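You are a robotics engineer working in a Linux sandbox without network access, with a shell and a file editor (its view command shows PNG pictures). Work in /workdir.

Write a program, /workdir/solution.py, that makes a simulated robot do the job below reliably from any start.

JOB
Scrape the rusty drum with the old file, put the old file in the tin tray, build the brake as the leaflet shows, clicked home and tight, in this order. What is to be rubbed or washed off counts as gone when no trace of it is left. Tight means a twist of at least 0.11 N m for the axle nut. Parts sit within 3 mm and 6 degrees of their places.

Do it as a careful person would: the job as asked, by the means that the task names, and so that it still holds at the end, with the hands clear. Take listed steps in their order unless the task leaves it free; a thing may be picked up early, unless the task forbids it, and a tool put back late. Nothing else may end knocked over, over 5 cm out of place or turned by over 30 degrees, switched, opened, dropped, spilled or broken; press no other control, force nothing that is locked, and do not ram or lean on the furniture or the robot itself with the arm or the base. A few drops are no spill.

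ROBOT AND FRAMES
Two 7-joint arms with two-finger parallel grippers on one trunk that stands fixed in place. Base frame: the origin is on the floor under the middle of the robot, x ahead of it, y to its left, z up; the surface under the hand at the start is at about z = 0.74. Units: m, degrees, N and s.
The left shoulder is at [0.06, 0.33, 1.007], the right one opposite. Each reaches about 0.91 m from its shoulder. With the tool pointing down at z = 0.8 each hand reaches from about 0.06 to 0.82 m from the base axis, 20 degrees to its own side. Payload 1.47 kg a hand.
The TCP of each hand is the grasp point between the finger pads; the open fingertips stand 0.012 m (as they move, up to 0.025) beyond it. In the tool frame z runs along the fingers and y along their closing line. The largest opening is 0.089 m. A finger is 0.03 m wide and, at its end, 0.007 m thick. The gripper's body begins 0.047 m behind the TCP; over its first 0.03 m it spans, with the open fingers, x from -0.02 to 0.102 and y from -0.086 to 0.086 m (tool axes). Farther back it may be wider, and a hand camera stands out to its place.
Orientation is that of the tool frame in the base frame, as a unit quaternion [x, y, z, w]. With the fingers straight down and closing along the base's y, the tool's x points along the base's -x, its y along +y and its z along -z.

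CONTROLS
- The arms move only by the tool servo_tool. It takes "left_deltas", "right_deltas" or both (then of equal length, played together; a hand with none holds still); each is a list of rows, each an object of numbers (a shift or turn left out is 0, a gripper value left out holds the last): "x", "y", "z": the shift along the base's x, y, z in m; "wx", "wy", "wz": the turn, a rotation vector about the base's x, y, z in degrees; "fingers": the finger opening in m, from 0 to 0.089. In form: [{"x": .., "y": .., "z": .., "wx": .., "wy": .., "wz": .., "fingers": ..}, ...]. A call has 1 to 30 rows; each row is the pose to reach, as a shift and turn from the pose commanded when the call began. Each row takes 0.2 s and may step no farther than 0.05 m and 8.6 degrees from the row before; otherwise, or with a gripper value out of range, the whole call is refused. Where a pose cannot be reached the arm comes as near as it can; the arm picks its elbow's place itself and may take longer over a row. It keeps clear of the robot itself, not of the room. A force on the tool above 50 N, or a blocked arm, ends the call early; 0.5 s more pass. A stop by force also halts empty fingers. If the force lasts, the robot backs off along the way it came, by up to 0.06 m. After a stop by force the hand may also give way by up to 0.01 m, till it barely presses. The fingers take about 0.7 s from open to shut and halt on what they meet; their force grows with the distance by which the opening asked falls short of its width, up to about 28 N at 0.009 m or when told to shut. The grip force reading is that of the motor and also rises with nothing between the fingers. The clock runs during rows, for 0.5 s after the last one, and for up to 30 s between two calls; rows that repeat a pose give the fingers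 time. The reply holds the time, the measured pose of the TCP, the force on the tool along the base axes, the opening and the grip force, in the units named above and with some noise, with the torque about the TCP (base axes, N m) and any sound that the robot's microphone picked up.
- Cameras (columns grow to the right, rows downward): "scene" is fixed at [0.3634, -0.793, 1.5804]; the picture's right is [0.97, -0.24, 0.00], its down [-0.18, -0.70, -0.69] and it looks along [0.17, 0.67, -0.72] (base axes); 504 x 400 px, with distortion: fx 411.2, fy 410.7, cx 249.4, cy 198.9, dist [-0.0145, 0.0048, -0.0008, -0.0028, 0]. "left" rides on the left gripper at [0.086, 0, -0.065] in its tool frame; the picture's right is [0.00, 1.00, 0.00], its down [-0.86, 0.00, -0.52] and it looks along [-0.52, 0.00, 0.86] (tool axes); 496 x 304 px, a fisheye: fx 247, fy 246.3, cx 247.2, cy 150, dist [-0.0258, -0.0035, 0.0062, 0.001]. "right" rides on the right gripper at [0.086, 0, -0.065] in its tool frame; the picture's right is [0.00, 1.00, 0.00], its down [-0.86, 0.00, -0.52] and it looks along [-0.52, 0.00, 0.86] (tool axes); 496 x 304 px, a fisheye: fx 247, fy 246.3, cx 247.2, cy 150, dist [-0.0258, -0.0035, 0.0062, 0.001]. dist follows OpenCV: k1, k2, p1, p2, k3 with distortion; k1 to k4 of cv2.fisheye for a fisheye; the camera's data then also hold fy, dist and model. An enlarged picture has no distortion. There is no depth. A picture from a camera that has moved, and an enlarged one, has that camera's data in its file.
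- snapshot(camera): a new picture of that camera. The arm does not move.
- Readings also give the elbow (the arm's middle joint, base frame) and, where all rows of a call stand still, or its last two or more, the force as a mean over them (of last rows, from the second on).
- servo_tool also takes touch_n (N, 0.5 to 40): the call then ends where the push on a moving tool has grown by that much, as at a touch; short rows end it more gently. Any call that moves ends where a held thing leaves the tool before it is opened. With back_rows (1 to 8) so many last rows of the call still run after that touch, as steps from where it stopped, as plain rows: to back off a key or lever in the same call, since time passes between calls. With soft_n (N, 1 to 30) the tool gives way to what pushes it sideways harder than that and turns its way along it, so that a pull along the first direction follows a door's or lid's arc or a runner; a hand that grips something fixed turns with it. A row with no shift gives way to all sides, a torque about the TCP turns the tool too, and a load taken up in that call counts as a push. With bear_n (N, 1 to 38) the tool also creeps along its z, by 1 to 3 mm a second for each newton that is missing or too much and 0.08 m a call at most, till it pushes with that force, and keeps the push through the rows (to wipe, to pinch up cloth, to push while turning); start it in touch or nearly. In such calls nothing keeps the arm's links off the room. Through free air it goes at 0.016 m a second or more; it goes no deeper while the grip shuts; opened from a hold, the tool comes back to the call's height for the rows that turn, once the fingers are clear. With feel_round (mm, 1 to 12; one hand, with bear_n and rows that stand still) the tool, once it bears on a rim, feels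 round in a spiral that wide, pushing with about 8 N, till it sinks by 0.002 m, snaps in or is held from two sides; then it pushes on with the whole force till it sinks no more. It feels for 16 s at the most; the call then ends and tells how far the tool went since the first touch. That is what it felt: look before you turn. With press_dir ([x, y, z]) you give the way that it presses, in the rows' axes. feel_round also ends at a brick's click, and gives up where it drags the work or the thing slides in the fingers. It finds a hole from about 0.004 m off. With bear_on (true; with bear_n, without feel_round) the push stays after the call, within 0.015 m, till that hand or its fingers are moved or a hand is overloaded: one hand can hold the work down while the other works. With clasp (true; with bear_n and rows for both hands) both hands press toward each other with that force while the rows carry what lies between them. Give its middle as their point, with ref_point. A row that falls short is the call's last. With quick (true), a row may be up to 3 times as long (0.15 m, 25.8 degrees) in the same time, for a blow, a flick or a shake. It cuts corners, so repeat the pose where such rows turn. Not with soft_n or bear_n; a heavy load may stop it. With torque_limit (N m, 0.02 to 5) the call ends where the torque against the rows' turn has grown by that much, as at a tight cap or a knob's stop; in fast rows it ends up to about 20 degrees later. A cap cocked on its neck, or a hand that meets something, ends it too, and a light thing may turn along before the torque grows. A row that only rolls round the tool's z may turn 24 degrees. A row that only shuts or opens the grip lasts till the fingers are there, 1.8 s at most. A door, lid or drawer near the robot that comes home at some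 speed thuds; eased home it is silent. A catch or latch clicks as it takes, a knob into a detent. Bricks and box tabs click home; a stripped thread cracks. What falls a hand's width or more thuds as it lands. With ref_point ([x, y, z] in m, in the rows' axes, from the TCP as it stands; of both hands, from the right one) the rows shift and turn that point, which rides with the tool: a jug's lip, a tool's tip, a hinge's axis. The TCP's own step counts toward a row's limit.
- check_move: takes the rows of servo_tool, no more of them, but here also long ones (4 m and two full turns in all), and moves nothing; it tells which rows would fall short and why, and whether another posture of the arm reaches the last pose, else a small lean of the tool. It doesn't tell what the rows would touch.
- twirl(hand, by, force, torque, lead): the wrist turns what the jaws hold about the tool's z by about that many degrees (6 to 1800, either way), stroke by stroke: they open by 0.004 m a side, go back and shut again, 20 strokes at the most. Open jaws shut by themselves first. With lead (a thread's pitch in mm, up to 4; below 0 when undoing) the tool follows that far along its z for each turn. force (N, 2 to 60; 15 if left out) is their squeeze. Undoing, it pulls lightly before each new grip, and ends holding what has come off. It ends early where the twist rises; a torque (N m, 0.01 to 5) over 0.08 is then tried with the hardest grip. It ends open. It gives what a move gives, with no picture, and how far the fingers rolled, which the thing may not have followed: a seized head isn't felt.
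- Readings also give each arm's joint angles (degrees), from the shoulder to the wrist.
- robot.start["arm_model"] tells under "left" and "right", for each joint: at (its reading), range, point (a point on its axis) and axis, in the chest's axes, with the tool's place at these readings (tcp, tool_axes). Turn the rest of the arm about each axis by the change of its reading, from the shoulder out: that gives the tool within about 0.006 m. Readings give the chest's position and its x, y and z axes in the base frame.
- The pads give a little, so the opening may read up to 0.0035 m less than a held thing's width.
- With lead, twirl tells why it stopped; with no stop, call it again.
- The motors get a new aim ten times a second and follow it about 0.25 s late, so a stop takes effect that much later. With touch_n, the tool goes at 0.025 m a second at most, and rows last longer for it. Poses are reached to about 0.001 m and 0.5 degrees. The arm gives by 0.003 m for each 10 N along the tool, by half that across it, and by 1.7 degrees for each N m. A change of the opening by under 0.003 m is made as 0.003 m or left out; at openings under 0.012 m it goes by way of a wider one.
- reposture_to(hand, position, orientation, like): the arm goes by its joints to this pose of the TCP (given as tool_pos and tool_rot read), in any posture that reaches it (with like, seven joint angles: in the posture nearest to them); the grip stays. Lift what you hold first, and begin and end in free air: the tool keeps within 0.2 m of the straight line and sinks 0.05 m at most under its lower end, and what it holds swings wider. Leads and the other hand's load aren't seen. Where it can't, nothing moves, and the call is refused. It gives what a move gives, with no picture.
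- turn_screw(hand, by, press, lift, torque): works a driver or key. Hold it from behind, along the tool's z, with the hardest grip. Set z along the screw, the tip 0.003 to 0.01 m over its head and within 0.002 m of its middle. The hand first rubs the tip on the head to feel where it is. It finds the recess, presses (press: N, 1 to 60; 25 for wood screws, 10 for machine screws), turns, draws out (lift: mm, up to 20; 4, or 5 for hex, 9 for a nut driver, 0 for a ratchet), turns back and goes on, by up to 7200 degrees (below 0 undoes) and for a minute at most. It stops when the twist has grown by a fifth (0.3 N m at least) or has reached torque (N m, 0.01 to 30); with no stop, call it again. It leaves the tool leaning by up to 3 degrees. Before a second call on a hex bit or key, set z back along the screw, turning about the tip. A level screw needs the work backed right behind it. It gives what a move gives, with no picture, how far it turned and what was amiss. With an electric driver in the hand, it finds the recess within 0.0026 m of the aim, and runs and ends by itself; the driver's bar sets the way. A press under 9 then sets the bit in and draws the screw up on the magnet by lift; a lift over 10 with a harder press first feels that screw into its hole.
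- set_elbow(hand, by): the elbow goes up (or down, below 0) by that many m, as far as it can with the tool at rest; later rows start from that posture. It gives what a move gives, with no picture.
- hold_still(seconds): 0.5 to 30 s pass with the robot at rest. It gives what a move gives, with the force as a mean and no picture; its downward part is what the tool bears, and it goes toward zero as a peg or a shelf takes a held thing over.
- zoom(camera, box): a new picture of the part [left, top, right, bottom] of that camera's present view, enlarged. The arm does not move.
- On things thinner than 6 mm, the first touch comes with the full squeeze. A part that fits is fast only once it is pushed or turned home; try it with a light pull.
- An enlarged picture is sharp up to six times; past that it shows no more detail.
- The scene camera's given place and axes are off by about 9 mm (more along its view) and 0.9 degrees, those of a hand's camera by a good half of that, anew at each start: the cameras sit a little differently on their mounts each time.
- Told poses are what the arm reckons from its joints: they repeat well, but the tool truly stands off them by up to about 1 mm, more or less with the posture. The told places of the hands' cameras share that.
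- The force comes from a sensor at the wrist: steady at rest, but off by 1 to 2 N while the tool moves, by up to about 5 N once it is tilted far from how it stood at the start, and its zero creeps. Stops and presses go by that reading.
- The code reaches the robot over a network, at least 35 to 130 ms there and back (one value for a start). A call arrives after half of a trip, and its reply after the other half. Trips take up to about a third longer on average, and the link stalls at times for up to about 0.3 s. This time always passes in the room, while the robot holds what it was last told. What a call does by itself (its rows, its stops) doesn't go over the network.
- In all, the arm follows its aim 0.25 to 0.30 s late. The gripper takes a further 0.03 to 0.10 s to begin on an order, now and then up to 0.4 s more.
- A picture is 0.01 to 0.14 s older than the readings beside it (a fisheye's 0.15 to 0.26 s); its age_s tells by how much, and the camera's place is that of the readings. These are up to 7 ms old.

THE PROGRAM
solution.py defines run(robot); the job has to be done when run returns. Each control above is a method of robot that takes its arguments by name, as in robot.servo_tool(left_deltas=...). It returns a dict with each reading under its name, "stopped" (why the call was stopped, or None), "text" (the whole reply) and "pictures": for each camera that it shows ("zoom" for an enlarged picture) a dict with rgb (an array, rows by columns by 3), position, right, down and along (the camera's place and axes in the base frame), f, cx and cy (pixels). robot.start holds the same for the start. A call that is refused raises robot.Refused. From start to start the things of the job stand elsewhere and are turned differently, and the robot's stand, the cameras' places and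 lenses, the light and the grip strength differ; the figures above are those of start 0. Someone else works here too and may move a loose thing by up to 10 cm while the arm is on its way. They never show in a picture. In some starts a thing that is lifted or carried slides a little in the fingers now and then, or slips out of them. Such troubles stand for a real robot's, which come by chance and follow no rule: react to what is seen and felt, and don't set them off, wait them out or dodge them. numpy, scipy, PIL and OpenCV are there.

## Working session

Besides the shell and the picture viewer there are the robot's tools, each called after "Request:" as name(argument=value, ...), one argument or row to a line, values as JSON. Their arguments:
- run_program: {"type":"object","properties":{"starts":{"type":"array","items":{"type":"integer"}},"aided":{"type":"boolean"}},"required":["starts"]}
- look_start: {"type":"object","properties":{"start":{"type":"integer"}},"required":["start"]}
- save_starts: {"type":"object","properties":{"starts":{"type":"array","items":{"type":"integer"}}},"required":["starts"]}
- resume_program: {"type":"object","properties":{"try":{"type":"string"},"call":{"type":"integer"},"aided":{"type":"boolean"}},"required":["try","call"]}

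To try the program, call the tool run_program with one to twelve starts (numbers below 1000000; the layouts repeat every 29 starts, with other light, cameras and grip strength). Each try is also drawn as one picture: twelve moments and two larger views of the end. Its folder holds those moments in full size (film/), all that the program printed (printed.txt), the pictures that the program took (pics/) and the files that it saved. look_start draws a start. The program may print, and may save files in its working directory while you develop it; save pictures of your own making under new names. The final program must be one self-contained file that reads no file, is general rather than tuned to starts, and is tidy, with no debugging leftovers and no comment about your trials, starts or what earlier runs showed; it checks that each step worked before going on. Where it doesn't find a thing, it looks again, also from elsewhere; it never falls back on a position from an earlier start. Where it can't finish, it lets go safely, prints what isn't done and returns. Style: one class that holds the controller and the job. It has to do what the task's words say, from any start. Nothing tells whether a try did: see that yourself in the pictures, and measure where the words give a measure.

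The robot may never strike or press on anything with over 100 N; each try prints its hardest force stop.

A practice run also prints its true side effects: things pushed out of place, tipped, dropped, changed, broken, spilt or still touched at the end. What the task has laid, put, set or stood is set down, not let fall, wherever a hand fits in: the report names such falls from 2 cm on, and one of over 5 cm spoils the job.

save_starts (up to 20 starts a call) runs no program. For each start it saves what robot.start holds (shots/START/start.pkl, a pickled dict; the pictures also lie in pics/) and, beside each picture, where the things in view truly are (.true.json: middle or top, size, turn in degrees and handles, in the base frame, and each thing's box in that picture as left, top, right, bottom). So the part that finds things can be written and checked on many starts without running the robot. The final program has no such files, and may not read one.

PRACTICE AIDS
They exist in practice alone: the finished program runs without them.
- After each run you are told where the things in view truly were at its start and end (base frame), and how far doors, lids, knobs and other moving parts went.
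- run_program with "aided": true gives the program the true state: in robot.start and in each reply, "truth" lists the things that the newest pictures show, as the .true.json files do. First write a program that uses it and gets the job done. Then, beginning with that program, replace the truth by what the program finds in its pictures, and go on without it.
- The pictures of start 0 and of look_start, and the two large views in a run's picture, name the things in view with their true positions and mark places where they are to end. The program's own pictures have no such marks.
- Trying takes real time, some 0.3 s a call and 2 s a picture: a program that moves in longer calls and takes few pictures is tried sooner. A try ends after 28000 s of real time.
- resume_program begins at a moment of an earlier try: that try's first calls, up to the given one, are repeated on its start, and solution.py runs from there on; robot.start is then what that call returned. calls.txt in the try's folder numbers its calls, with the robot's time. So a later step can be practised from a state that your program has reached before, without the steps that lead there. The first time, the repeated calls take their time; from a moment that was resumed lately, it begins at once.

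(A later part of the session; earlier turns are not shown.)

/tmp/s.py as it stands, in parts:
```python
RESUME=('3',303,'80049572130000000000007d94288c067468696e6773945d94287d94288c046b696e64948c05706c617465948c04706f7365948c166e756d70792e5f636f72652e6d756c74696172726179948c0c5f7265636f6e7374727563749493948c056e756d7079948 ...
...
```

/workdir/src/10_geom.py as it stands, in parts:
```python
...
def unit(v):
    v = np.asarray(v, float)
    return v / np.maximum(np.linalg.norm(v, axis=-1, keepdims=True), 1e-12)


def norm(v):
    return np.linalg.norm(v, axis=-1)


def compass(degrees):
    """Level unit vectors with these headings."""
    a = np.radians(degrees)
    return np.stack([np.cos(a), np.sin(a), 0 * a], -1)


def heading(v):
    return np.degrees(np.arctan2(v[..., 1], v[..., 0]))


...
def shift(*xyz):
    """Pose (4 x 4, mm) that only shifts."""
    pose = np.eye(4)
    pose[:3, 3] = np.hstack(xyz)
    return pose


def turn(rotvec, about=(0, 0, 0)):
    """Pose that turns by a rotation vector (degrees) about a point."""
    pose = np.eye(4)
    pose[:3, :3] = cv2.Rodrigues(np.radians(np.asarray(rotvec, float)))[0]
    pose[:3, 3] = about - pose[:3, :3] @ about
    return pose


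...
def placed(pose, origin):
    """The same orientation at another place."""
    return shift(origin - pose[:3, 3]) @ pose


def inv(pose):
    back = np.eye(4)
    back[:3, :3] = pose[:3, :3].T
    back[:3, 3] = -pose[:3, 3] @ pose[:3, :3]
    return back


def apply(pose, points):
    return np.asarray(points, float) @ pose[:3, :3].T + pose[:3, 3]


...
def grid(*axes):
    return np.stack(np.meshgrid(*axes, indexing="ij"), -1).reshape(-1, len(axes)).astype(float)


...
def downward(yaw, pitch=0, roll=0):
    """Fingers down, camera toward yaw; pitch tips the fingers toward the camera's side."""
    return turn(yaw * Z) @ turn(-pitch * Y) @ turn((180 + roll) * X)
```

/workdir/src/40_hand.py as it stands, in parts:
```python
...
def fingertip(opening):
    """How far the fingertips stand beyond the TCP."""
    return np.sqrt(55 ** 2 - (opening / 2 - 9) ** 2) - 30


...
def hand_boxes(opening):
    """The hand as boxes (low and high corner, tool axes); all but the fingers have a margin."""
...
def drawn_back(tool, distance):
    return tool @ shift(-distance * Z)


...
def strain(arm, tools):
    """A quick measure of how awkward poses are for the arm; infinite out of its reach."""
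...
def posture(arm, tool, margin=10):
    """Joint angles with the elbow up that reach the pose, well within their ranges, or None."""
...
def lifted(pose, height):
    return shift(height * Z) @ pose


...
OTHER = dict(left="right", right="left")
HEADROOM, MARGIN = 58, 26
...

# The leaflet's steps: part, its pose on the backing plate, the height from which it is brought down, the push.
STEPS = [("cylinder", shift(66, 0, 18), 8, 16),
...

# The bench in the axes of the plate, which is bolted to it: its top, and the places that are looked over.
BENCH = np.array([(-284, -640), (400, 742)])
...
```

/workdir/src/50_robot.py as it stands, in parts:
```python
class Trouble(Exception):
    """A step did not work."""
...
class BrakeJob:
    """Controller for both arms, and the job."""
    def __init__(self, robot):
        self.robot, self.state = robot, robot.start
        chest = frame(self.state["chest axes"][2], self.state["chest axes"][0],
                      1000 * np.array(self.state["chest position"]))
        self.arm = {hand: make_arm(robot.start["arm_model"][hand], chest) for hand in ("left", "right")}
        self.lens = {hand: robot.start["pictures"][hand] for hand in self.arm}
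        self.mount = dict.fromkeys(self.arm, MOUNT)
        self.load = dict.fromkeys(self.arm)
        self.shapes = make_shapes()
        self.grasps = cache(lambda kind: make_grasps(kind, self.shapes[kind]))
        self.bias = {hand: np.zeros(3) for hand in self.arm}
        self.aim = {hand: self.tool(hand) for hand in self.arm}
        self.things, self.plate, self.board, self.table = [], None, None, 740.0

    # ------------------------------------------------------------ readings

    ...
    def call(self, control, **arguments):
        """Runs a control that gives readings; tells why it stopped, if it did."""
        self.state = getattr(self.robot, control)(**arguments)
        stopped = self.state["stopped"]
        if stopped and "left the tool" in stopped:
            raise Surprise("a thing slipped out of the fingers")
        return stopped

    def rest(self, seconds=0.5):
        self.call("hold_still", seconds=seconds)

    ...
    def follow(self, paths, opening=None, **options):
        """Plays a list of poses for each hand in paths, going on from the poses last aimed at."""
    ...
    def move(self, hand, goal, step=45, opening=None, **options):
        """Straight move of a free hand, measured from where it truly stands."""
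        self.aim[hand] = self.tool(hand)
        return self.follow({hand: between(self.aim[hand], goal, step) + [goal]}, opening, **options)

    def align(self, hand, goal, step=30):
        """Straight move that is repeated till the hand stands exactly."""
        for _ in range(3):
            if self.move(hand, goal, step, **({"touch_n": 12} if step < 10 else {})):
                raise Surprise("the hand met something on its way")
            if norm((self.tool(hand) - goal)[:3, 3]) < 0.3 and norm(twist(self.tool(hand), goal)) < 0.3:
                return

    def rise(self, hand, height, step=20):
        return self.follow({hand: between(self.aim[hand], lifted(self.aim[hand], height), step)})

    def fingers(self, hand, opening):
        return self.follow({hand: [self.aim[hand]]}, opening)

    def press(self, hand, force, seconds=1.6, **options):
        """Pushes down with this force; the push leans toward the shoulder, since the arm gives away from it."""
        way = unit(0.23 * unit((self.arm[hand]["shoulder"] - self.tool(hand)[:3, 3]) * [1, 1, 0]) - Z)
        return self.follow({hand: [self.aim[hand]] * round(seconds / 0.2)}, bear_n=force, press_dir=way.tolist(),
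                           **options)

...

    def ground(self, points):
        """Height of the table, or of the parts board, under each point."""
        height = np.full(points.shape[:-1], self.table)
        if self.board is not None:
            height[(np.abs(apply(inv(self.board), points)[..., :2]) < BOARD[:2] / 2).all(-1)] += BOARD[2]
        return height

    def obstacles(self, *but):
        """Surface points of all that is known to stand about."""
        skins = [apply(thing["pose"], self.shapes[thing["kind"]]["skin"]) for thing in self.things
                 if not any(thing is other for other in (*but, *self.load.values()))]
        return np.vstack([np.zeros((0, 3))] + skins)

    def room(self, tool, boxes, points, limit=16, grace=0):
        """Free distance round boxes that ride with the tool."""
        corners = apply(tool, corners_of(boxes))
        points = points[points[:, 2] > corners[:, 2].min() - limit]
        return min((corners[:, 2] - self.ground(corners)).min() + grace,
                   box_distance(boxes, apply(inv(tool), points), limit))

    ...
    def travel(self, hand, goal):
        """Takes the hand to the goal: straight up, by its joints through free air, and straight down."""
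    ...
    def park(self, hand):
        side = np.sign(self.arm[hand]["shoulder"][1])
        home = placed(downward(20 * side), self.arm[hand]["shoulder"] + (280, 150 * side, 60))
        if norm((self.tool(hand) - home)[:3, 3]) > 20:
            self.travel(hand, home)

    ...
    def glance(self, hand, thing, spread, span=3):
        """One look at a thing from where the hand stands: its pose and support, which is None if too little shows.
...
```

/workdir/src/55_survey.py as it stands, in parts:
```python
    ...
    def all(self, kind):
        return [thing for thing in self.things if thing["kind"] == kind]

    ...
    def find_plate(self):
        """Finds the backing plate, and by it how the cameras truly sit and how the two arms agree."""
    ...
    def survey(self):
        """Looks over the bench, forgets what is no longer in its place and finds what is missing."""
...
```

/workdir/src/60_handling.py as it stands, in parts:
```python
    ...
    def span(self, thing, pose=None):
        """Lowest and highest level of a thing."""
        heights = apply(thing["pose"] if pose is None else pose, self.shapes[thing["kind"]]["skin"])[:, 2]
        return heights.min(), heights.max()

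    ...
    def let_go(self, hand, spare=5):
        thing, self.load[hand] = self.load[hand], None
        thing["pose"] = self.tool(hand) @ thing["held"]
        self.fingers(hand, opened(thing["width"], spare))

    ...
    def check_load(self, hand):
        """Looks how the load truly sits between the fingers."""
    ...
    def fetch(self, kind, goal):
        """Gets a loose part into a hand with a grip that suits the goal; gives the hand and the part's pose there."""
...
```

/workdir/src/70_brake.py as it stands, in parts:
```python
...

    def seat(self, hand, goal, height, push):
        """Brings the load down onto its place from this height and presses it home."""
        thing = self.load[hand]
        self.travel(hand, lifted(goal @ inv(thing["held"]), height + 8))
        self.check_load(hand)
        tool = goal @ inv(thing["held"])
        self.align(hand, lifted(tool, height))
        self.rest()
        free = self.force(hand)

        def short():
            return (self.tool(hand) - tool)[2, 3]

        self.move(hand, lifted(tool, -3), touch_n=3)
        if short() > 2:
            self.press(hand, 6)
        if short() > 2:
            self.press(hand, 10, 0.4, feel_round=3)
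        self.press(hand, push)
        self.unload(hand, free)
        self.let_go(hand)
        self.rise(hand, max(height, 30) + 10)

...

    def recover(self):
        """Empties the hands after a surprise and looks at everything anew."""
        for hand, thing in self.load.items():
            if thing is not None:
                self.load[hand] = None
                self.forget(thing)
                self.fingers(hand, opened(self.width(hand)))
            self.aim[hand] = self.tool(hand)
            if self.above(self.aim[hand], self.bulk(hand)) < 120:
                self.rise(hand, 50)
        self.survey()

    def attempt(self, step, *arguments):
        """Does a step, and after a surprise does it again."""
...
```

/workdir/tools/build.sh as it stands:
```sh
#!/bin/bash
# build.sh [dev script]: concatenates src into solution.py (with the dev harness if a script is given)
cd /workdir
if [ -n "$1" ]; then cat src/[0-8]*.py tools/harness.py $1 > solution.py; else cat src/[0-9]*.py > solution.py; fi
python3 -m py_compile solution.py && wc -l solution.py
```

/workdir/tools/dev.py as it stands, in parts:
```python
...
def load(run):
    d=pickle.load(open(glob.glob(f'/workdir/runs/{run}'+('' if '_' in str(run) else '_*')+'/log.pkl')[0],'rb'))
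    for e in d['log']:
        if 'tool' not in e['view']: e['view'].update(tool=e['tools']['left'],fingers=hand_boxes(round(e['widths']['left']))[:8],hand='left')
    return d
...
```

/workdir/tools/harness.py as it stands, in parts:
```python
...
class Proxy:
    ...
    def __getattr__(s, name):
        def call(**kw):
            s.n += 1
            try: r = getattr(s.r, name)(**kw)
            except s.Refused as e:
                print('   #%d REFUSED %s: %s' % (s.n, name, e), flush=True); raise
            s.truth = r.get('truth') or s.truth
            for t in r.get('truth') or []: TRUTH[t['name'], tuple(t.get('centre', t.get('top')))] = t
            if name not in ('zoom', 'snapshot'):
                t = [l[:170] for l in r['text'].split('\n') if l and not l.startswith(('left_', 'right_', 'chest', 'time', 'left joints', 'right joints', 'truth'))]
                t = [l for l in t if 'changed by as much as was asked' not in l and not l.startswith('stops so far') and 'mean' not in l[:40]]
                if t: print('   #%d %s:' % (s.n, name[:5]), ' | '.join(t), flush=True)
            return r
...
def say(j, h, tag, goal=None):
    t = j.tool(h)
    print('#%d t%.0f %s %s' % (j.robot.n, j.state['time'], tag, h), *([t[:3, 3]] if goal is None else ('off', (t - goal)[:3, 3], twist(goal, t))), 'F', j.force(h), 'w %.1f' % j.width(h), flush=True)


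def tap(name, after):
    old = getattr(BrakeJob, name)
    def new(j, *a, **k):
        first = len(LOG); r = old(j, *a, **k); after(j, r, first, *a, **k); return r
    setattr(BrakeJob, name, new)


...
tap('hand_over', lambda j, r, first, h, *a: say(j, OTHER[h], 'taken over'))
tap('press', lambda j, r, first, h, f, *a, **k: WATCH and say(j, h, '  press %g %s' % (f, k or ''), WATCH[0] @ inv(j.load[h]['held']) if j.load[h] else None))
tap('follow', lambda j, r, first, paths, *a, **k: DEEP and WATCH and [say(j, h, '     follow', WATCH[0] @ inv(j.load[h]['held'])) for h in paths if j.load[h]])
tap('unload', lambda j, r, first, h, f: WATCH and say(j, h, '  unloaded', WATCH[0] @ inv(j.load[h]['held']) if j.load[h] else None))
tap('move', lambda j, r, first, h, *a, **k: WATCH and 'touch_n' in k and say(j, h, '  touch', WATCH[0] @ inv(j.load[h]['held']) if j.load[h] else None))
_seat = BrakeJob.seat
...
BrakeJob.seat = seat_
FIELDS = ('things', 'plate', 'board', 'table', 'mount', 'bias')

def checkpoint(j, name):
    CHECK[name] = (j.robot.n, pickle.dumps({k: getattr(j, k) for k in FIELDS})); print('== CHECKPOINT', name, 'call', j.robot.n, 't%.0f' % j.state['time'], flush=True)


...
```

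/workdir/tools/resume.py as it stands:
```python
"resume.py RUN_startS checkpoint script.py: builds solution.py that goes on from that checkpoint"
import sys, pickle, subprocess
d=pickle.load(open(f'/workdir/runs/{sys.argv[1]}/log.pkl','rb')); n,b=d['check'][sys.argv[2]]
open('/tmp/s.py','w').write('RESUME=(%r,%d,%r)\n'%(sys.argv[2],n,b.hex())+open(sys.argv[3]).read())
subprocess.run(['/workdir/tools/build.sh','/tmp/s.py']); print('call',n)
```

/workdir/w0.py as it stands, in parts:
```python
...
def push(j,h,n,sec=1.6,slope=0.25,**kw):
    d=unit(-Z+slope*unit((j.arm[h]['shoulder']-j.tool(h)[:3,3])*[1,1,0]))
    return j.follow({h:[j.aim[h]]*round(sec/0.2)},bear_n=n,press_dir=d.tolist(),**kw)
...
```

```bash
cd /workdir && grep -v "   follow" runs/030_start2/printed.txt | cut -c1-200 | sed 's/; the commanded pose.*//' | head -90
```

```text
== CHECKPOINT 3 call 303 t492
   [0] glance spring [-0.5 -0.1  0.1] [-0.   0.   0.3] q 0.87
#316 t520 picked spring lean 1 right [473.1 119.3 798.3] F [ 0.2 -0.9  0.2] w 9.9
   [1] held spring [ 0.2 -0.2  0.3] [ 0.  -0.3 -0.3] q 0.87
#333 t542 taken over left [ 480.5  -40.8 1009.7] F [-0.8 -0.4 -0.6] w 9.9
   [2] held spring [-0.1  0.1  0.2] [-0.1  1.  -0.1] q 0.79
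#342 t553   touch left off [ 0.1 -0.2 -0. ] [-0.5 -0.3 -0. ] F [-1.4 -0.5  0.1] w 9.9
#343 t556   press 14  left off [ 0.1 -0.4 -1. ] [-1.  -1.  -0.2] F [-3.7  1.1 14.9] w 9.9
#348 t562   unloaded left off [-1.1  0.1 -0.1] [-0.5 -0.6  0.1] F [ 1.3 -2.3  2.4] w 9.9
   [3] seated spring [-0.1  0.3  0.1] [-0.2  0.9  0.3] q 0.81
== CHECKPOINT 4 call 358 t573
   [5] glance spring [ 0.  -0.3  0.1] [-0.  0. -0.] q 0.85
#370 t594 picked spring lean 4 left [347.1 425.7 798.8] F [-0.7 -0.6 -0.8] w 9.9
   [6] held spring [0.2 0.2 0.1] [ 0.  -0.9  0. ] q 0.78
#385 t616 taken over right [ 416.4   42.5 1006.6] F [-0.1 -0.8  0.4] w 10.2
   [7] held spring [ 0.  -0.3  0.1] [ 0.1 -0.2 -0.1] q 0.73
#395 t629   touch right off [-0.3 -0.   1.4] [-0.2 -0.1  0. ] F [-0.1 -1.1  0.4] w 9.9
#396 t631   press 14  right off [-0.1 -0.3 -0.3] [ 0.1 -0.6  0.1] F [-2.4 -1.6 14.4] w 9.9
#401 t637   unloaded right off [-1.  -0.8  0.2] [-0.  -0.4 -0. ] F [2.3 0.4 1.8] w 9.9
   [8] seated spring [-0.6 -0.   0.9] [-0.1  0.6 -0.1] q 0.84
== CHECKPOINT 5 call 411 t648
   [10] glance coil [-0.4 -0.3  0. ] [ 0. -0. -0.] q 0.29
Looking again: the coil is not where it was
#468 t730 surveyed
   [25] glance coil [ 0.3  0.1 -0. ] [ 0.  0. -0.] q 0.84
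#481 t752 picked coil lean 0 left [631.6 238.3 812.4] F [-0.7 -0.6 -0.5] w 12.8
   [26] held coil [-0.6  0.2 -0. ] [ 0.1 -1.1  0. ] q 0.76
#491 t764   touch left off [ 0.1 -0.5  1.3] [0.1 0.1 0.2] F [-0.6 -0.3  0.6] w 12.8
#492 t766   press 5  left off [ 0.1 -0.6  1.3] [ 0.1 -0.1  0.2] F [-1.2  0.3  5.7] w 12.8
#496 t771   unloaded left off [-0.3  0.7  1.2] [0.1 0.1 0.2] F [-1.  -0.4  0.5] w 12.8
   [27] seated coil [-0.4  0.6  1.7] [ 1.2 -0.8  0.2] q 0.86
== CHECKPOINT 6 call 506 t780
   [29] glance coil [ 0.1  0.7 -0. ] [0.  0.  0.1] q 0.68
#518 t796 picked coil lean 6 left [648.  459.4 799.6] F [-0.7 -0.3 -0.6] w 13.1
   [30] held coil [-0.2 -0.1 -0.3] [-0.  -1.4 -0. ] q 0.7
#528 t809   touch left off [-0.2  0.  -0.3] [-0.1  0.   0.2] F [-0.1 -0.3  0. ] w 13.1
#529 t811   press 5  left off [ 0.1 -0.2 -0.3] [-0.5 -0.2  0.2] F [-1.   0.1  5.5] w 13.1
#534 t817   unloaded left off [-1.1  0.4 -0.3] [-0.2 -0.1  0.2] F [ 0.5 -0.7  1.9] w 13.1
   [31] seated coil [-0.5 -0.4  1.2] [ 0.  -0.8 -0.1] q 0.86
== CHECKPOINT 7 call 544 t831
   [33] glance retainer [ 0.4  0.7 -0.1] [-0.  0. -0.] q 0.96
#557 t849 picked retainer lean 0 left [410.6 455.7 797.7] F [-0.2 -0.3 -0.6] w 16.0
   [34] held retainer [-0.5  0.1  0.1] [-0.1 -0.3 -0. ] q 0.89
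#567 t861   touch left off [ 0.4 -0.5  3.8] [-0.1  0.2  0.2] F [-0.6 -0.3  0.3] w 15.7
#568 t864   press 6  left off [ 0.4 -0.9  3.6] [-0.1 -0.1  0.2] F [-2.3  0.7  6.9] w 15.7
   #569 servo: the left tool went since the first touch: [-0.0013, 0.0007, 0.0003] | stopped in row 2 (left hand): it sank and bears again, or is held from two sides
#569 t868   press 10 {'feel_round': 3} left off [-0.9  0.   3.8] [-0.6 -1.2  0.7] F [ 0.2 -0.9  0. ] w 15.7
   #570 servo: heard: snap
#570 t870   press 16  left off [-0.6 -0.4  2.3] [-0.9 -1.9  0.7] F [-1.1 -0.1 16. ] w 16.0
#575 t876   unloaded left off [-0.5 -0.2  2.2] [-0.8 -1.9  0.7] F [ 4.1 -3.6  1.9] w 16.0
   [35] seated retainer [-0.4 -0.3  2.6] [ 0.8 -0.1 -0.1] q 0.92
== CHECKPOINT 8 call 583 t884
   [37] glance retainer [ 0.4 -0.4 -0.2] [-0. -0. -0.] q 0.97
#593 t896 picked retainer lean 10 left [739.2  96.6 799. ] F [-0.9 -0.6 -0.9] w 14.7
   [38] held retainer [-0.4  0.   0.1] [-0.  -0.3 -0. ] q 0.94
#601 t906   touch left off [0.3 0.  3.8] [ 0.1 -0.  -0.1] F [-0.5 -0.1 -0.6] w 14.7
#602 t908   press 6  left off [ 0.3 -0.1  3.6] [-0.3 -0.3 -0.1] F [-1.1 -0.1  5.7] w 14.7
   #603 servo: the left tool went since the first touch: [-0.0012, 0.0008, 0.0002] | stopped in row 2 (left hand): it sank and bears again, or is held from two sides
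#603 t912   press 10 {'feel_round': 3} left off [-0.9  0.8  3.7] [-1.  -1.4 -0.3] F [-0.1 -1.7 -0.1] w 14.7
   #604 servo: heard: snap
#604 t915   press 16  left off [-1.2  0.7  2.4] [-1.8 -2.1 -0.3] F [-0.9 -0.7 16.2] w 14.7
#609 t921   unloaded left off [-1.   0.4  2.4] [-1.4 -1.7 -0.2] F [ 2.8 -4.   2.1] w 14.7
   [39] seated retainer [ 0.  -0.1  2.6] [-0.   0.2  0. ] q 0.97
== CHECKPOINT 9 call 619 t935
   [41] glance bearing [-0.7  0.8  0. ] [-0.  0.  0.] q 0.91
#632 t972 picked bearing lean 20 right [457.5 228.9 809.6] F [-0.2 -1.  -0.6] w 39.7
   #633 servo: stopped in row 4 (right hand): the held thing left the tool
Looking again: a thing slipped out of the fingers
#681 t1039 surveyed
   [56] glance bearing [-0.9  0.5  0.1] [-0.   0.   0.1] q 0.93
#694 t1081 picked bearing lean 20 right [455.9 229.6 809.7] F [-0.1 -0.8 -0.4] w 39.7
   [57] held bearing [-0.4  0.   0.5] [-0.2 -0.7 -0.1] q 0.9
#704 t1097   touch right off [0.2 0.3 2. ] [ 0.2 -0.  -0. ] F [-0.2 -0.7  0.4] w 39.7
#705 t1100   press 6  right off [0.2 0.3 1.8] [ 0.3 -0.4 -0.1] F [-0.9 -1.8  5.8] w 39.7
#706 t1102   press 16  right off [1.1 0.6 1.8] [ 0.4 -1.4 -0.4] F [-2.9 -4.3 15.2] w 38.7
#711 t1108   unloaded right off [0.4 0.2 1.8] [ 0.5 -0.7 -0.1] F [5.8 2.3 0. ] w 38.4
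   [58] seated bearing [0. 0. 0.] [0. 0. 0.] q 0.00
== CHECKPOINT 10 call 713 t1111
   [58] glance spacer [-0.1  0.  -0.1] [0. 0. 0.] q 0.92
#727 t1130 picked spacer lean 10 left [478.6 346.1 813.9] F [-0.2 -0.4 -1.4] w 23.7
   [59] held spacer [ 0.1  0.1 -0.2] [ 0.2 -0.4  0. ] q 0.9
#737 t1143   touch left off [ 0.   0.  47.8] [-0.1 -0.   0.1] F [-0.6 -0.2 -1.5] w 23.7
#738 t1146   press 6  left off [-0.9  0.2 34.1] [-0.7 -0.7  0.2] F [ 4.1 -4.6  1.3] w 23.7
   #739 servo: the left tool went since the first touch: [0.0, 0.0, -0.0293] | stopped in row 2 (left hand): it sank and bears again, or is held from two sides
#739 t1151   press 10 {'feel_round': 3} left off [-1.   0.2  0.9] [-0.6 -0.6  0.1] F [-0.4 -0.6  0.8] w 23.7
#740 t1153   press 8  left off [-0.9  0.1  0.9] [-0.8 -0.9  0.2] F [-1.5  0.9  7.7] w 23.7
#745 t1159   unloaded left off [-1.1  0.3  1. ] [-0.7 -0.8  0.2] F [ 2.8 -2.3 -0.3] w 23.7
   [60] seated spacer [-0.6  0.5  1.1] [-0.1  0.1 -0. ] q 0.93
== CHECKPOINT 11 call 758 t1177
```

```bash
cd /workdir
ls runs | head -80 | tr '\n' ' '; ls runs/00[2-4]*/pics | head -60; ls view
```

```text
002_start0 003_start0 004_start0 005_start0 006_start0 007_start0 008_start0 009_start0 010_start0 011_start0 012_start0 013_start0 014_start0 015_start0 016_start0 017_start0 018_start0 019_start0 020_start0 021_start0 022_start0 023_start0 024_start0 025_start0 026_start0 027_start6 027_start9 028_start0 028_start1 028_start10 028_start2 028_start3 028_start4 028_start5 028_start7 028_start8 029_start1 029_start2 030_start2 runs/002_start0/pics:
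000_left.json
000_left.png
000_right.json
000_right.png
000_scene.json
000_scene.png
001_zoom.json
001_zoom.png
002_zoom.json
002_zoom.png
003_zoom.json
003_zoom.png
004_zoom.json
004_zoom.png
005_zoom.json
005_zoom.png
006_zoom.json
006_zoom.png
007_zoom.json
007_zoom.png
008_zoom.json
008_zoom.png

runs/003_start0/pics:
000_left.json
000_left.png
000_right.json
000_right.png
000_scene.json
000_scene.png
002_right.json
002_right.png
003_zoom.json
003_zoom.png
004_zoom.json
004_zoom.png
005_zoom.json
005_zoom.png
006_zoom.json
006_zoom.png
007_zoom.json
007_zoom.png
008_zoom.json
008_zoom.png
009_zoom.json
009_zoom.png
010_zoom.json
010_zoom.png
011_zoom.json
011_zoom.png
012_zoom.json
012_zoom.png
013_zoom.json
013_zoom.png
014_zoom.json
014_zoom.png

runs/004_start0/pics:
000_left.json
a.png
b.png
c.png
```

```bash
cd /workdir && python3 - <<'E'
import cv2,glob,numpy as np
fs=sorted(glob.glob('runs/003_start0/pics/0*_zoom.png'))
ims=[cv2.imread(f) for f in fs]; print([i.shape for i in ims])
ims=[cv2.resize(i,(400,int(400*i.shape[0]/i.shape[1]))) for i in ims]
h=max(i.shape[0] for i in ims); out=np.zeros((h*3,1600,3),np.uint8)
for k,i in enumerate(ims[:12]): out[k//4*h:k//4*h+i.shape[0],k%4*400:k%4*400+400]=i
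cv2.imwrite('view/a.png',out)
E
```

```text
[(496, 496, 3), (496, 496, 3), (496, 496, 3), (496, 496, 3), (496, 496, 3), (496, 496, 3), (496, 496, 3), (496, 496, 3), (496, 496, 3), (496, 496, 3), (496, 496, 3), (496, 496, 3)]
```

View /workdir/view/a.png

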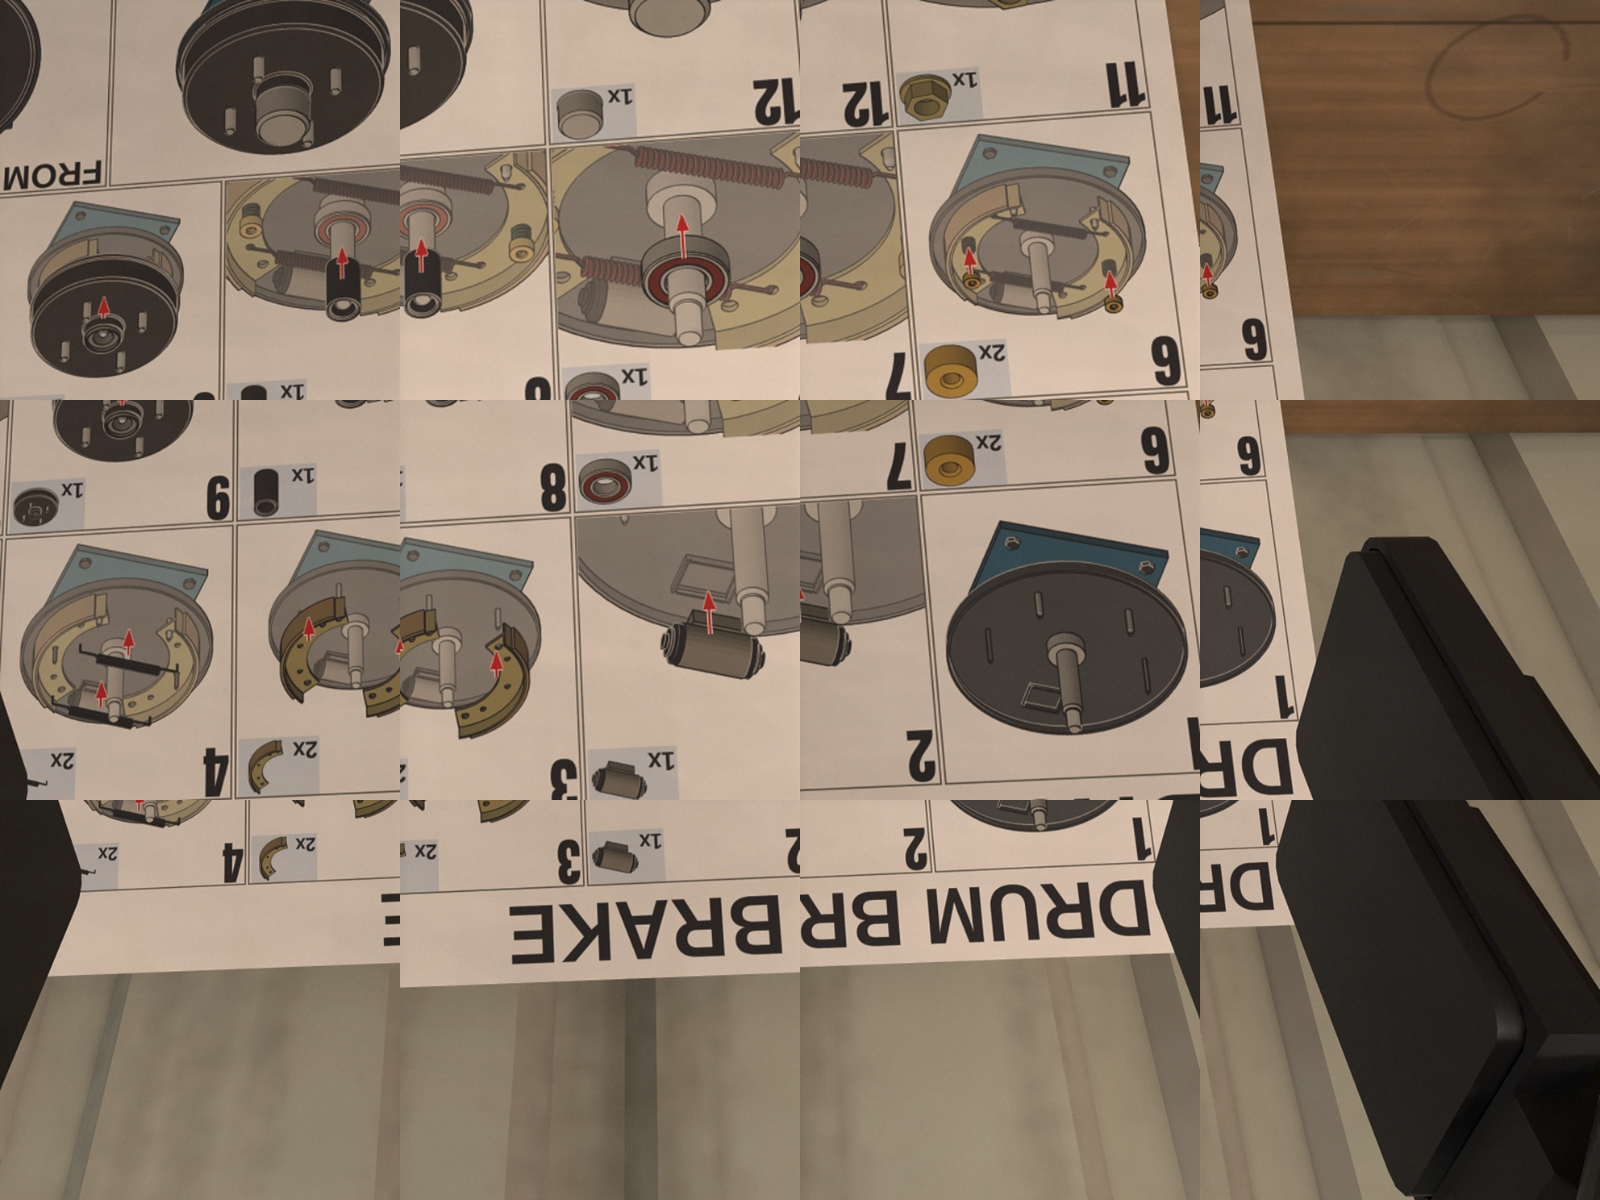

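```bash
cd /workdir && head -3 runs/030_start2/calls.txt; tail -2 runs/030_start2/calls.txt; cat > b1.py <<'E'
def poke(j,hand,point,yaw,opening,force):
    tool=placed(downward(yaw),point+fingertip(opening)*Z)
    j.park(OTHER[hand]); j.fingers(hand,opening); j.travel(hand,lifted(tool,20)); j.align(hand,lifted(tool,6))
    j.move(hand,lifted(tool,-5),touch_n=3); say(j,hand,'touch',tool)
    for f in (10,20,30): j.press(hand,f); say(j,hand,'press %d'%f,tool)
    way = unit(0.23 * unit((j.arm[hand]["shoulder"] - j.tool(hand)[:3, 3]) * [1, 1, 0]) - Z)
    j.rest(); say(j,hand,'rest',tool)
    a=j.aim[hand]; j.follow({hand:[shift(way*k)@a for k in np.arange(1,7)]},touch_n=force-30); say(j,hand,'more',tool)
    j.rest(); say(j,hand,'rest',tool)
    j.rise(hand,40)
def main(j):
    P=j.plate
    poke(j,'left',apply(P,(66,0,29)),0,10,40)
    poke(j,'left',apply(P,(0,0,65.5)),-45,19,40)
    poke(j,'left',apply(P,(-40,0,27)),90,0,40)
    poke(j,'left',apply(P,(43,73,30)),60,0,40)
E
python3 tools/resume.py 030_start2 11 b1.py
```

```text
1 7.0 s reposture_to
2 8.9 s reposture_to
3 9.9 s hold_still
757 1176.9 s hold_still
758 1177.0 s zoom
1619 solution.py
call 758
```

Request:
resume_program(
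  try="030_start2",
  call=758,
)

```text
start 2: the program ran to its end; ended at 1239 s after 33 calls; force stops 1, the hardest at 61 N; side effects: none; picture: runs/031_start2/film.png
truly, at the start (base frame, m): old file middle [0.319, -0.046, 0.752], turned 90.0 degrees; rusty drum middle [0.642, -0.411, 0.776], turned 126.0 degrees; tray top [0.414, -0.415, 0.744], turned -79.0 degrees; new brake shoe middle [0.341, 0.178, 0.755], turned -158.0 degrees; wheel bearing middle [0.836, 0.368, 0.746], turned -113.0 degrees; new brake shoe middle [0.615, 0.116, 0.755], turned -134.0 degrees; wheel bearing middle [0.468, 0.238, 0.758], turned -169.0 degrees; bearing spacer middle [0.477, 0.346, 0.772], turned -134.0 degrees; wheel cylinder middle [0.656, 0.352, 0.763], turned 2.0 degrees; return spring middle [0.463, 0.102, 0.745], turned -136.0 degrees; spring retainer middle [0.408, 0.446, 0.744], turned 113.0 degrees; return spring middle [0.34, 0.397, 0.745], turned -118.0 degrees; spring retainer middle [0.743, 0.096, 0.744], turned 94.0 degrees; axle nut middle [0.585, 0.319, 0.758], turned -44.0 degrees; grease cap middle [0.503, 0.462, 0.758], turned -14.0 degrees
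truly, at the end (base frame, m): old file middle [0.319, -0.046, 0.752], turned 90.0 degrees; rusty drum middle [0.642, -0.411, 0.776], turned 126.0 degrees; tray top [0.414, -0.415, 0.744], turned -79.0 degrees; new brake shoe middle [0.562, -0.002, 0.815], turned 90.0 degrees; hold-down spring middle [0.614, 0.489, 0.747], turned -63.0 degrees; wheel bearing middle [0.836, 0.368, 0.746], turned -113.0 degrees; new brake shoe middle [0.562, -0.117, 0.815], turned -89.0 degrees; hold-down spring middle [0.582, -0.003, 0.823], turned -21.0 degrees; wheel bearing middle [0.356, -0.457, 0.746], turned -160.0 degrees; bearing spacer middle [0.563, -0.06, 0.832], turned 178.0 degrees; wheel cylinder middle [0.629, -0.06, 0.814], turned -90.0 degrees; return spring middle [0.603, -0.06, 0.818], turned 90.0 degrees; spring retainer middle [0.555, 0.284, 0.756], turned -39.0 degrees; return spring middle [0.342, 0.395, 0.745], turned -119.0 degrees; spring retainer middle [0.563, -0.129, 0.835], turned 23.0 degrees; axle nut middle [0.585, 0.319, 0.758], turned -44.0 degrees
#767 t1203 touch left off [ 0.1  0.5 -1. ] [-0.2 -0.2  0.2] F [ 0.3 -0.5  0. ] w 9.3
#768 t1205 press 10 left off [ 0.3  0.4 -1.3] [-0.5 -0.8  0.2] F [-1.1  0.3 10.2] w 9.3
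#769 t1207 press 20 left off [ 0.3  0.2 -1.5] [-0.8 -1.4  0.3] F [-1.9  1.6 21.4] w 9.3
   #770 servo: heard: snap
#770 t1210 press 30 left off [-0.5  0.6 -2.7] [-1.  -1.8  0.3] F [-3.8  2.1 31.2] w 9.6
#771 t1211 rest left off [-0.5  0.6 -2.7] [-1.  -1.8  0.3] F [-3.7  2.1 31.2] w 9.6
#772 t1212 more left off [-0.7  0.6 -2.8] [-1.  -2.1  0.3] F [-6.4  4.2 38.3] w 9.6
#773 t1214 rest left off [-0.6  0.6 -2.8] [-1.  -2.1  0.3] F [-6.4  4.2 38.2] w 9.6
#782 t1225 touch left off [-0.   0.1 -5.6] [0.  0.1 0.2] F [-0.5 -0.3 -0.5] w 19.2
#783 t1227 press 10 left off [ -1.9   1.1 -13.9] [-0.3 -0.4  0.2] F [-1.6  0.7 10.5] w 19.5
#784 t1229 press 20 left off [ -1.7   1.2 -13.8] [-0.4 -1.1  0.2] F [-3.1  3.  21.9] w 16.6
#785 t1231 press 30 left off [ -1.9   1.4 -13.9] [-0.8 -1.4  0.2] F [-5.3  4.3 32.3] w 16.6
#786 t1232 rest left off [ -1.9   1.4 -13.9] [-0.8 -1.4  0.2] F [-5.3  4.3 32.3] w 16.6
#787 t1234 more left off [ -1.9   1.4 -14. ] [-1.  -1.6  0.2] F [-7.9  6.9 40. ] w 16.6
#788 t1235 rest left off [ -1.9   1.4 -14. ] [-1.  -1.6  0.2] F [-7.9  6.9 40.1] w 16.6
   #791 servo: stopped in row 3 (left hand): the force on the tool passed its limit at 61 N (the readings are from after the stop); the commanded pose is now the measured one
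Traceback (most recent call last):
  File "solution.py", line 1600, in run
    try: main(j)
  File "solution.py", line 1618, in main
    poke(j,'left',apply(P,(-40,0,27)),90,0,40)
  File "solution.py", line 1606, in poke
    j.park(OTHER[hand]); j.fingers(hand,opening); j.travel(hand,lifted(tool,20)); j.align(hand,lifted(tool,6))
  File "solution.py", line 986, in travel
    raise Surprise("the hand was stopped as it rose")
<run_path>.Surprise: the hand was stopped as it rose
```

```bash
cd /workdir
python3 - <<'E'
p='src/50_robot.py'; s=open(p).read()
old=s[s.index('    def press(self'):s.index('    def ground(self')]
new='''    def sink(self, hand):
        """The way to aim so as to push straight down: it leans toward the shoulder, since the arm gives away from it."""
        return unit(0.23 * unit((self.arm[hand]["shoulder"] - self.tool(hand)[:3, 3]) * [1, 1, 0]) - Z)

    def press(self, hand, force, seconds=1.6, **options):
        """Pushes down with this force."""
        return self.follow({hand: [self.aim[hand]] * round(seconds / 0.2)}, bear_n=force,
                           press_dir=self.sink(hand).tolist(), **options)

    def unload(self, hand, free):
        """Gives way till the hand feels what it felt in free air."""
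        for _ in range(3):
            if norm(push := self.force(hand) - free) < 2:
                return
            self.follow({hand: [shift(push * [0.12, 0.12, 0] - 0.33 * push[2] * self.sink(hand)) @ self.aim[hand]] * 3})

'''
s=s.replace(old,new)
s=s.replace('''        stopped = self.state["stopped"]
''','''        stopped, sounds = self.state["stopped"], self.state["text"].partition("heard:")[2].partition("\\n")[0]
        self.clicks += "snap" in sounds or "click" in sounds
''')
s=s.replace("        self.things, self.plate, self.board, self.table = [], None, None, 740.0\n","        self.things, self.plate, self.board, self.table = [], None, None, 740.0\n        self.clicks = 0\n")
open(p,'w').write(s)

p='src/40_hand.py'; s=open(p).read()
old=s[s.index("# The leaflet's steps"):s.index("# The bench in the axes")]
new='''# The leaflet's steps: the part, its pose on the backing plate and the height from which it is brought down.
STEPS = [("cylinder", shift(66, 0, 16.3), 10),
         ("shoe", turn(90 * Z), 30), ("shoe", turn(-90 * Z), 30),
         ("spring", shift(40, 0, 21), 13), ("spring", shift(-40, 0, 21), 13),
         ("coil", shift(0, 69, 23.5), 25), ("coil", shift(0, -69, 23.5), 25),
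         ("retainer", shift(0, 69, 35.3), 10), ("retainer", shift(0, -69, 35.3), 10),
         ("bearing", shift(0, 0, 18), 86), ("spacer", shift(0, 0, 44), 74),
         ("drum", shift(0, 0, 3), 0),
         ("bearing", shift(0, 0, 70), 34), ("nut", shift(0, 0, 82), 22), ("cap", shift(0, 0, 82), 34)]

# Parts that snap home, with the opening of the fingertips that push them.
SNAPS = dict(cylinder=0, spring=0, retainer=0, bearing=22, cap=0)

'''
s=s.replace(old,new); open(p,'w').write(s)

p='src/70_brake.py'; s=open(p).read()
old=s[s.index('    def seat(self'):s.index('    def recover(self')]
new='''    def seat(self, hand, goal, height):
        """Brings the load down onto its place from this height, presses it and lets go."""
        thing = self.load[hand]
        self.travel(hand, lifted(goal @ inv(thing["held"]), height + 8))
        self.check_load(hand)
        tool = goal @ inv(thing["held"])
        self.align(hand, lifted(tool, height))
        self.rest()
        free, enough = self.force(hand), 3 if thing["kind"] in SNAPS else 1.8

        def short():
            return (self.tool(hand) - tool)[2, 3]

        self.move(hand, lifted(tool, -3), touch_n=3)
        self.press(hand, 6)
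        for radius in (2, 3.5):
            if short() > enough:
                self.press(hand, 10, 0.4, feel_round=radius)
        if short() > enough:
            self.unload(hand, free)
            self.rise(hand, height + 10 - short())
            return False
        if thing["kind"] in SNAPS:
            self.press(hand, 14)
        self.unload(hand, free)
        self.let_go(hand)
        self.rise(hand, max(height, 30) + 10)
        return True

    def poke(self, thing, point, opening):
        """Pushes on a part with the fingertips, harder and harder; tells whether it snapped."""
        points, boxes, options = self.obstacles(thing), hand_boxes(opening), []
        for hand, arm in self.arm.items():
            outward = heading(point - arm["shoulder"])
            for lean, yaw in grid((0, 7, 14, 21), np.arange(-150, 151, 15)):
                tool = placed(turn(lean * compass(outward - 90)) @ downward(outward + yaw), point)
                tool = drawn_back(tool, fingertip(opening))
                options.append((strain(arm, lifted(tool, 30)) + lean / 4 + abs(tool[2, 0]) * 10, hand, tool))
        for _, hand, tool in sorted(options, key=lambda option: option[0]):
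            if all(self.room(lifted(tool, h), boxes, points, 2) > 1.2 and posture(self.arm[hand], lifted(tool, h)) is not None
                   for h in (0, 30)):
                break
        else:
            raise Trouble("the " + thing["kind"] + " cannot be reached to press it")
        clicks, height = self.clicks, max(10, (points[norm((points - point)[:, :2]) < 12, 2] - point[2]).max(initial=0) + 5)
        self.park(OTHER[hand])
        self.fingers(hand, opening)
        self.travel(hand, lifted(tool, height))
        self.align(hand, lifted(tool, height))
        free = self.force(hand)
        self.move(hand, lifted(tool, -3), touch_n=3)
        for force in (8, 20, 30):
            if self.clicks == clicks:
                self.press(hand, force)
        if self.clicks == clicks:
            self.follow({hand: [shift(depth * self.sink(hand)) @ self.aim[hand] for depth in range(1, 7)]}, touch_n=10)
            self.rest()
        self.unload(hand, free)
        self.rise(hand, height + 10)
        return self.clicks > clicks

    def mount_part(self, kind, place, height):
        hand, goal = self.fetch(kind, self.plate @ place)
        thing, clicks = self.load[hand], self.clicks
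        if not any(self.seat(hand, goal, height) for _ in range(3)):
            raise Trouble("the " + kind + " does not go in")
        thing.update(pose=goal, fixed=True)
        pose, borne = self.glance(hand, thing, ((1, 1, 1, 1, 1, 1), np.eye(4)))
        if kind in SNAPS and self.clicks == clicks:
            self.poke(thing, np.r_[goal[:2, 3], self.span(thing)[1] + 1.4], SNAPS[kind])

'''
s=s.replace(old,new); open(p,'w').write(s)

p='tools/harness.py'; s=open(p).read()
s=s.replace("tap('press', lambda j, r, first, h, f, *a, **k: WATCH and say(j, h, '  press %g %s' % (f, k or ''), WATCH[0] @ inv(j.load[h]['held']) if j.load[h] else None))","tap('press', lambda j, r, first, h, f, *a, **k: WATCH and say(j, h, '  press %g %s' % (f, k or ''), WATCH[0] @ inv(j.load[h]['held']) if j.load[h] else placed(j.tool(h), WATCH[0][:3, 3])))")
s=s.replace("FIELDS = (","""_poke = BrakeJob.poke
def poke_(j, th, point, opening):
    WATCH[:] = [shift(point + fingertip(opening) * Z)]
    try: r = _poke(j, th, point, opening); print('   poked', th['kind'], r); return r
    finally: WATCH.clear()
BrakeJob.poke = poke_
FIELDS = (""")
s=s.replace("WATCH and 'touch_n' in k and say(j, h, '  touch', WATCH[0] @ inv(j.load[h]['held']) if j.load[h] else None))","WATCH and 'touch_n' in k and j.load[h] and say(j, h, '  touch', WATCH[0] @ inv(j.load[h]['held'])))")
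s=s.replace("tap('unload', lambda j, r, first, h, f: WATCH and say(","tap('unload', lambda j, r, first, h, f: WATCH and j.load[h] and say(")
s=s.replace("t = [l[:170] for l in","t = [l[:150].split('; the commanded')[0] for l in")
open(p,'w').write(s)
E
cat > a1.py <<'E'
def main(j):
    first=int(RESUME[0]) if 'RESUME' in globals() else -1
    if first<0: j.find_plate(); j.survey()
    for n,step in enumerate(STEPS[:11]):
        if n>=first:
            checkpoint(j,str(n)); j.attempt(j.mount_part,*step)
            if n==1:
                th=[t for t in j.all('shoe') if t.get('fixed')][0]; j.poke(th,apply(j.plate,(0,86,30)),0)
    checkpoint(j,'11')
E
tools/build.sh a1.py
```

```text
1666 solution.py
```

Request:
run_program(
  starts=[3],
)

```text
start 3: the program ran to its end; ended at 723 s after 512 calls; force stops 0; side effects: none; picture: runs/032_start3/film.png
truly, at the start (base frame, m): old file middle [0.419, -0.082, 0.752], turned -91.0 degrees; rusty drum middle [0.641, -0.351, 0.776], turned -70.0 degrees; tray top [0.396, -0.396, 0.744], turned -86.0 degrees; new brake shoe middle [0.53, 0.115, 0.755], turned 101.0 degrees; hold-down spring middle [0.699, 0.461, 0.747], turned 116.0 degrees; wheel bearing middle [0.545, 0.471, 0.746], turned 101.0 degrees; new brake shoe middle [0.711, 0.093, 0.755], turned 90.0 degrees; wheel bearing middle [0.762, 0.014, 0.746], turned -173.0 degrees; bearing spacer middle [0.65, 0.309, 0.772], turned -116.0 degrees; wheel cylinder middle [0.549, 0.281, 0.763], turned -135.0 degrees; return spring middle [0.381, 0.233, 0.745], turned 48.0 degrees; spring retainer middle [0.629, 0.474, 0.744], turned 156.0 degrees; return spring middle [0.688, 0.378, 0.757], turned -3.0 degrees; spring retainer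 middle [0.605, 0.227, 0.756], turned -26.0 degrees; axle nut middle [0.507, 0.207, 0.746], turned 14.0 degrees; grease cap middle [0.684, 0.243, 0.77], turned -84.0 degrees
truly, at the end (base frame, m): old file middle [0.419, -0.082, 0.752], turned -91.0 degrees; rusty drum middle [0.641, -0.351, 0.776], turned -70.0 degrees; tray top [0.396, -0.396, 0.744], turned -86.0 degrees; new brake shoe middle [0.531, 0.114, 0.755], turned 101.0 degrees; hold-down spring middle [0.699, 0.461, 0.747], turned 116.0 degrees; wheel bearing middle [0.545, 0.471, 0.746], turned 101.0 degrees; new brake shoe middle [0.711, 0.093, 0.755], turned 90.0 degrees; wheel bearing middle [0.762, 0.014, 0.746], turned -173.0 degrees; bearing spacer middle [0.65, 0.309, 0.772], turned -116.0 degrees; wheel cylinder middle [0.677, -0.06, 0.816], turned 91.0 degrees; return spring middle [0.381, 0.233, 0.745], turned 48.0 degrees; spring retainer middle [0.629, 0.474, 0.744], turned 156.0 degrees; return spring middle [0.638, 0.37, 0.757], turned -3.0 degrees; spring retainer middle [0.605, 0.227, 0.756], turned -26.0 degrees; axle nut middle [0.507, 0.207, 0.746], turned 14.0 degrees; grease cap middle [0.684, 0.243, 0.77], turned -84.0 degrees
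#162 t261 surveyed
== CHECKPOINT 0 call 162 t261
   [50] glance cylinder [-0.1 -0.6 -0. ] [-0.   0.   0.2] q 0.72
#174 t281 picked cylinder lean 32 left [535.5 293.5 808.5] F [-0.7 -0.3 -1. ] w 54.1
   #176 REFUSED reposture_to: it found no way there; nothing moved
   #178 REFUSED reposture_to: it found no way there; nothing moved
   #180 REFUSED reposture_to: it found no way there; nothing moved
   #182 REFUSED reposture_to: it found no way there; nothing moved
   [51] held cylinder [-0.1 -0.2 -0.2] [ 0.1  2.3 -0.1] q 0.9
#191 t299 set down left [556.8 307.7 830.1] F [-0.5 -1.1  0.6] w 63.2
   [54] glance cylinder [ 0.5  0.3 -0. ] [-0.   0.  -0.2] q 0.74
#212 t329 picked cylinder lean 30 left [566.3 306.5 810.7] F [-0.3 -0.1 -1.2] w 54.1
   [55] held cylinder [ 0.3 -0.5  0. ] [-0.2  1.3  0.1] q 0.74
#222 t341   touch left off [ 0.  -0.6  2.2] [ 0.2 -0.1  0.2] F [-0.4 -0.1 -0.1] w 54.1
#223 t343   press 6  left off [-0.1 -0.7  2.1] [ 0.1 -0.5  0.2] F [-0.1 -0.1  5.4] w 54.1
#224 t345   press 14  left off [-0.4 -0.6  2. ] [-0.1 -1.   0.1] F [-2.5  1.4 13.9] w 54.1
#227 t349   unloaded left off [-0.5 -0.4  2. ] [-0.  -0.3  0.3] F [ 0.7 -1.   2.7] w 54.1
   [56] glance cylinder [-1.8 -0.3  1.6] [ 0.2  0.  -0. ] q 0.66
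#241 t368   press 8  right off [-0.6  0.5  0.2] [0. 0. 0.] F [ 0.  -0.4  8.1] w 0.0
#242 t370   press 20  right off [-0.8  0.4  0.1] [0. 0. 0.] F [-4.3 -1.9 22.3] w 0.0
#243 t372   press 30  right off [-1.   0.3  0.1] [0. 0. 0.] F [-6.3 -3.3 32.9] w 0.0
   poked cylinder False
== CHECKPOINT 1 call 249 t379
   [57] glance shoe [-0.4  0.2  0.1] [-0.  0.  0.] q 0.7
Looking again: the fingers met something
#309 t460 surveyed
   [72] glance shoe [ 0.6 -0.   0. ] [-0.   0.  -0.2] q 0.7
Looking again: the fingers met something
#359 t522 surveyed
   [85] glance shoe [-0.1 -0.1  0.1] [-0.  0.  0.] q 0.71
Looking again: the fingers met something
#410 t589 surveyed
   [98] glance shoe [ 0.1 -0.1 -0. ] [-0.  -0.   0.1] q 0.66
Looking again: the fingers met something
#461 t656 surveyed
   [111] glance shoe [ 0.1 -0.2  0.1] [-0.  0. -0.] q 0.69
Looking again: the fingers met something
#512 t723 surveyed
Traceback (most recent call last):
  File "solution.py", line 1655, in run
    try: main(j)
  File "solution.py", line 1663, in main
    checkpoint(j,str(n)); j.attempt(j.mount_part,*step)
  File "solution.py", line 1556, in attempt
    raise Trouble("it went wrong too often")
<run_path>.Trouble: it went wrong too often
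```

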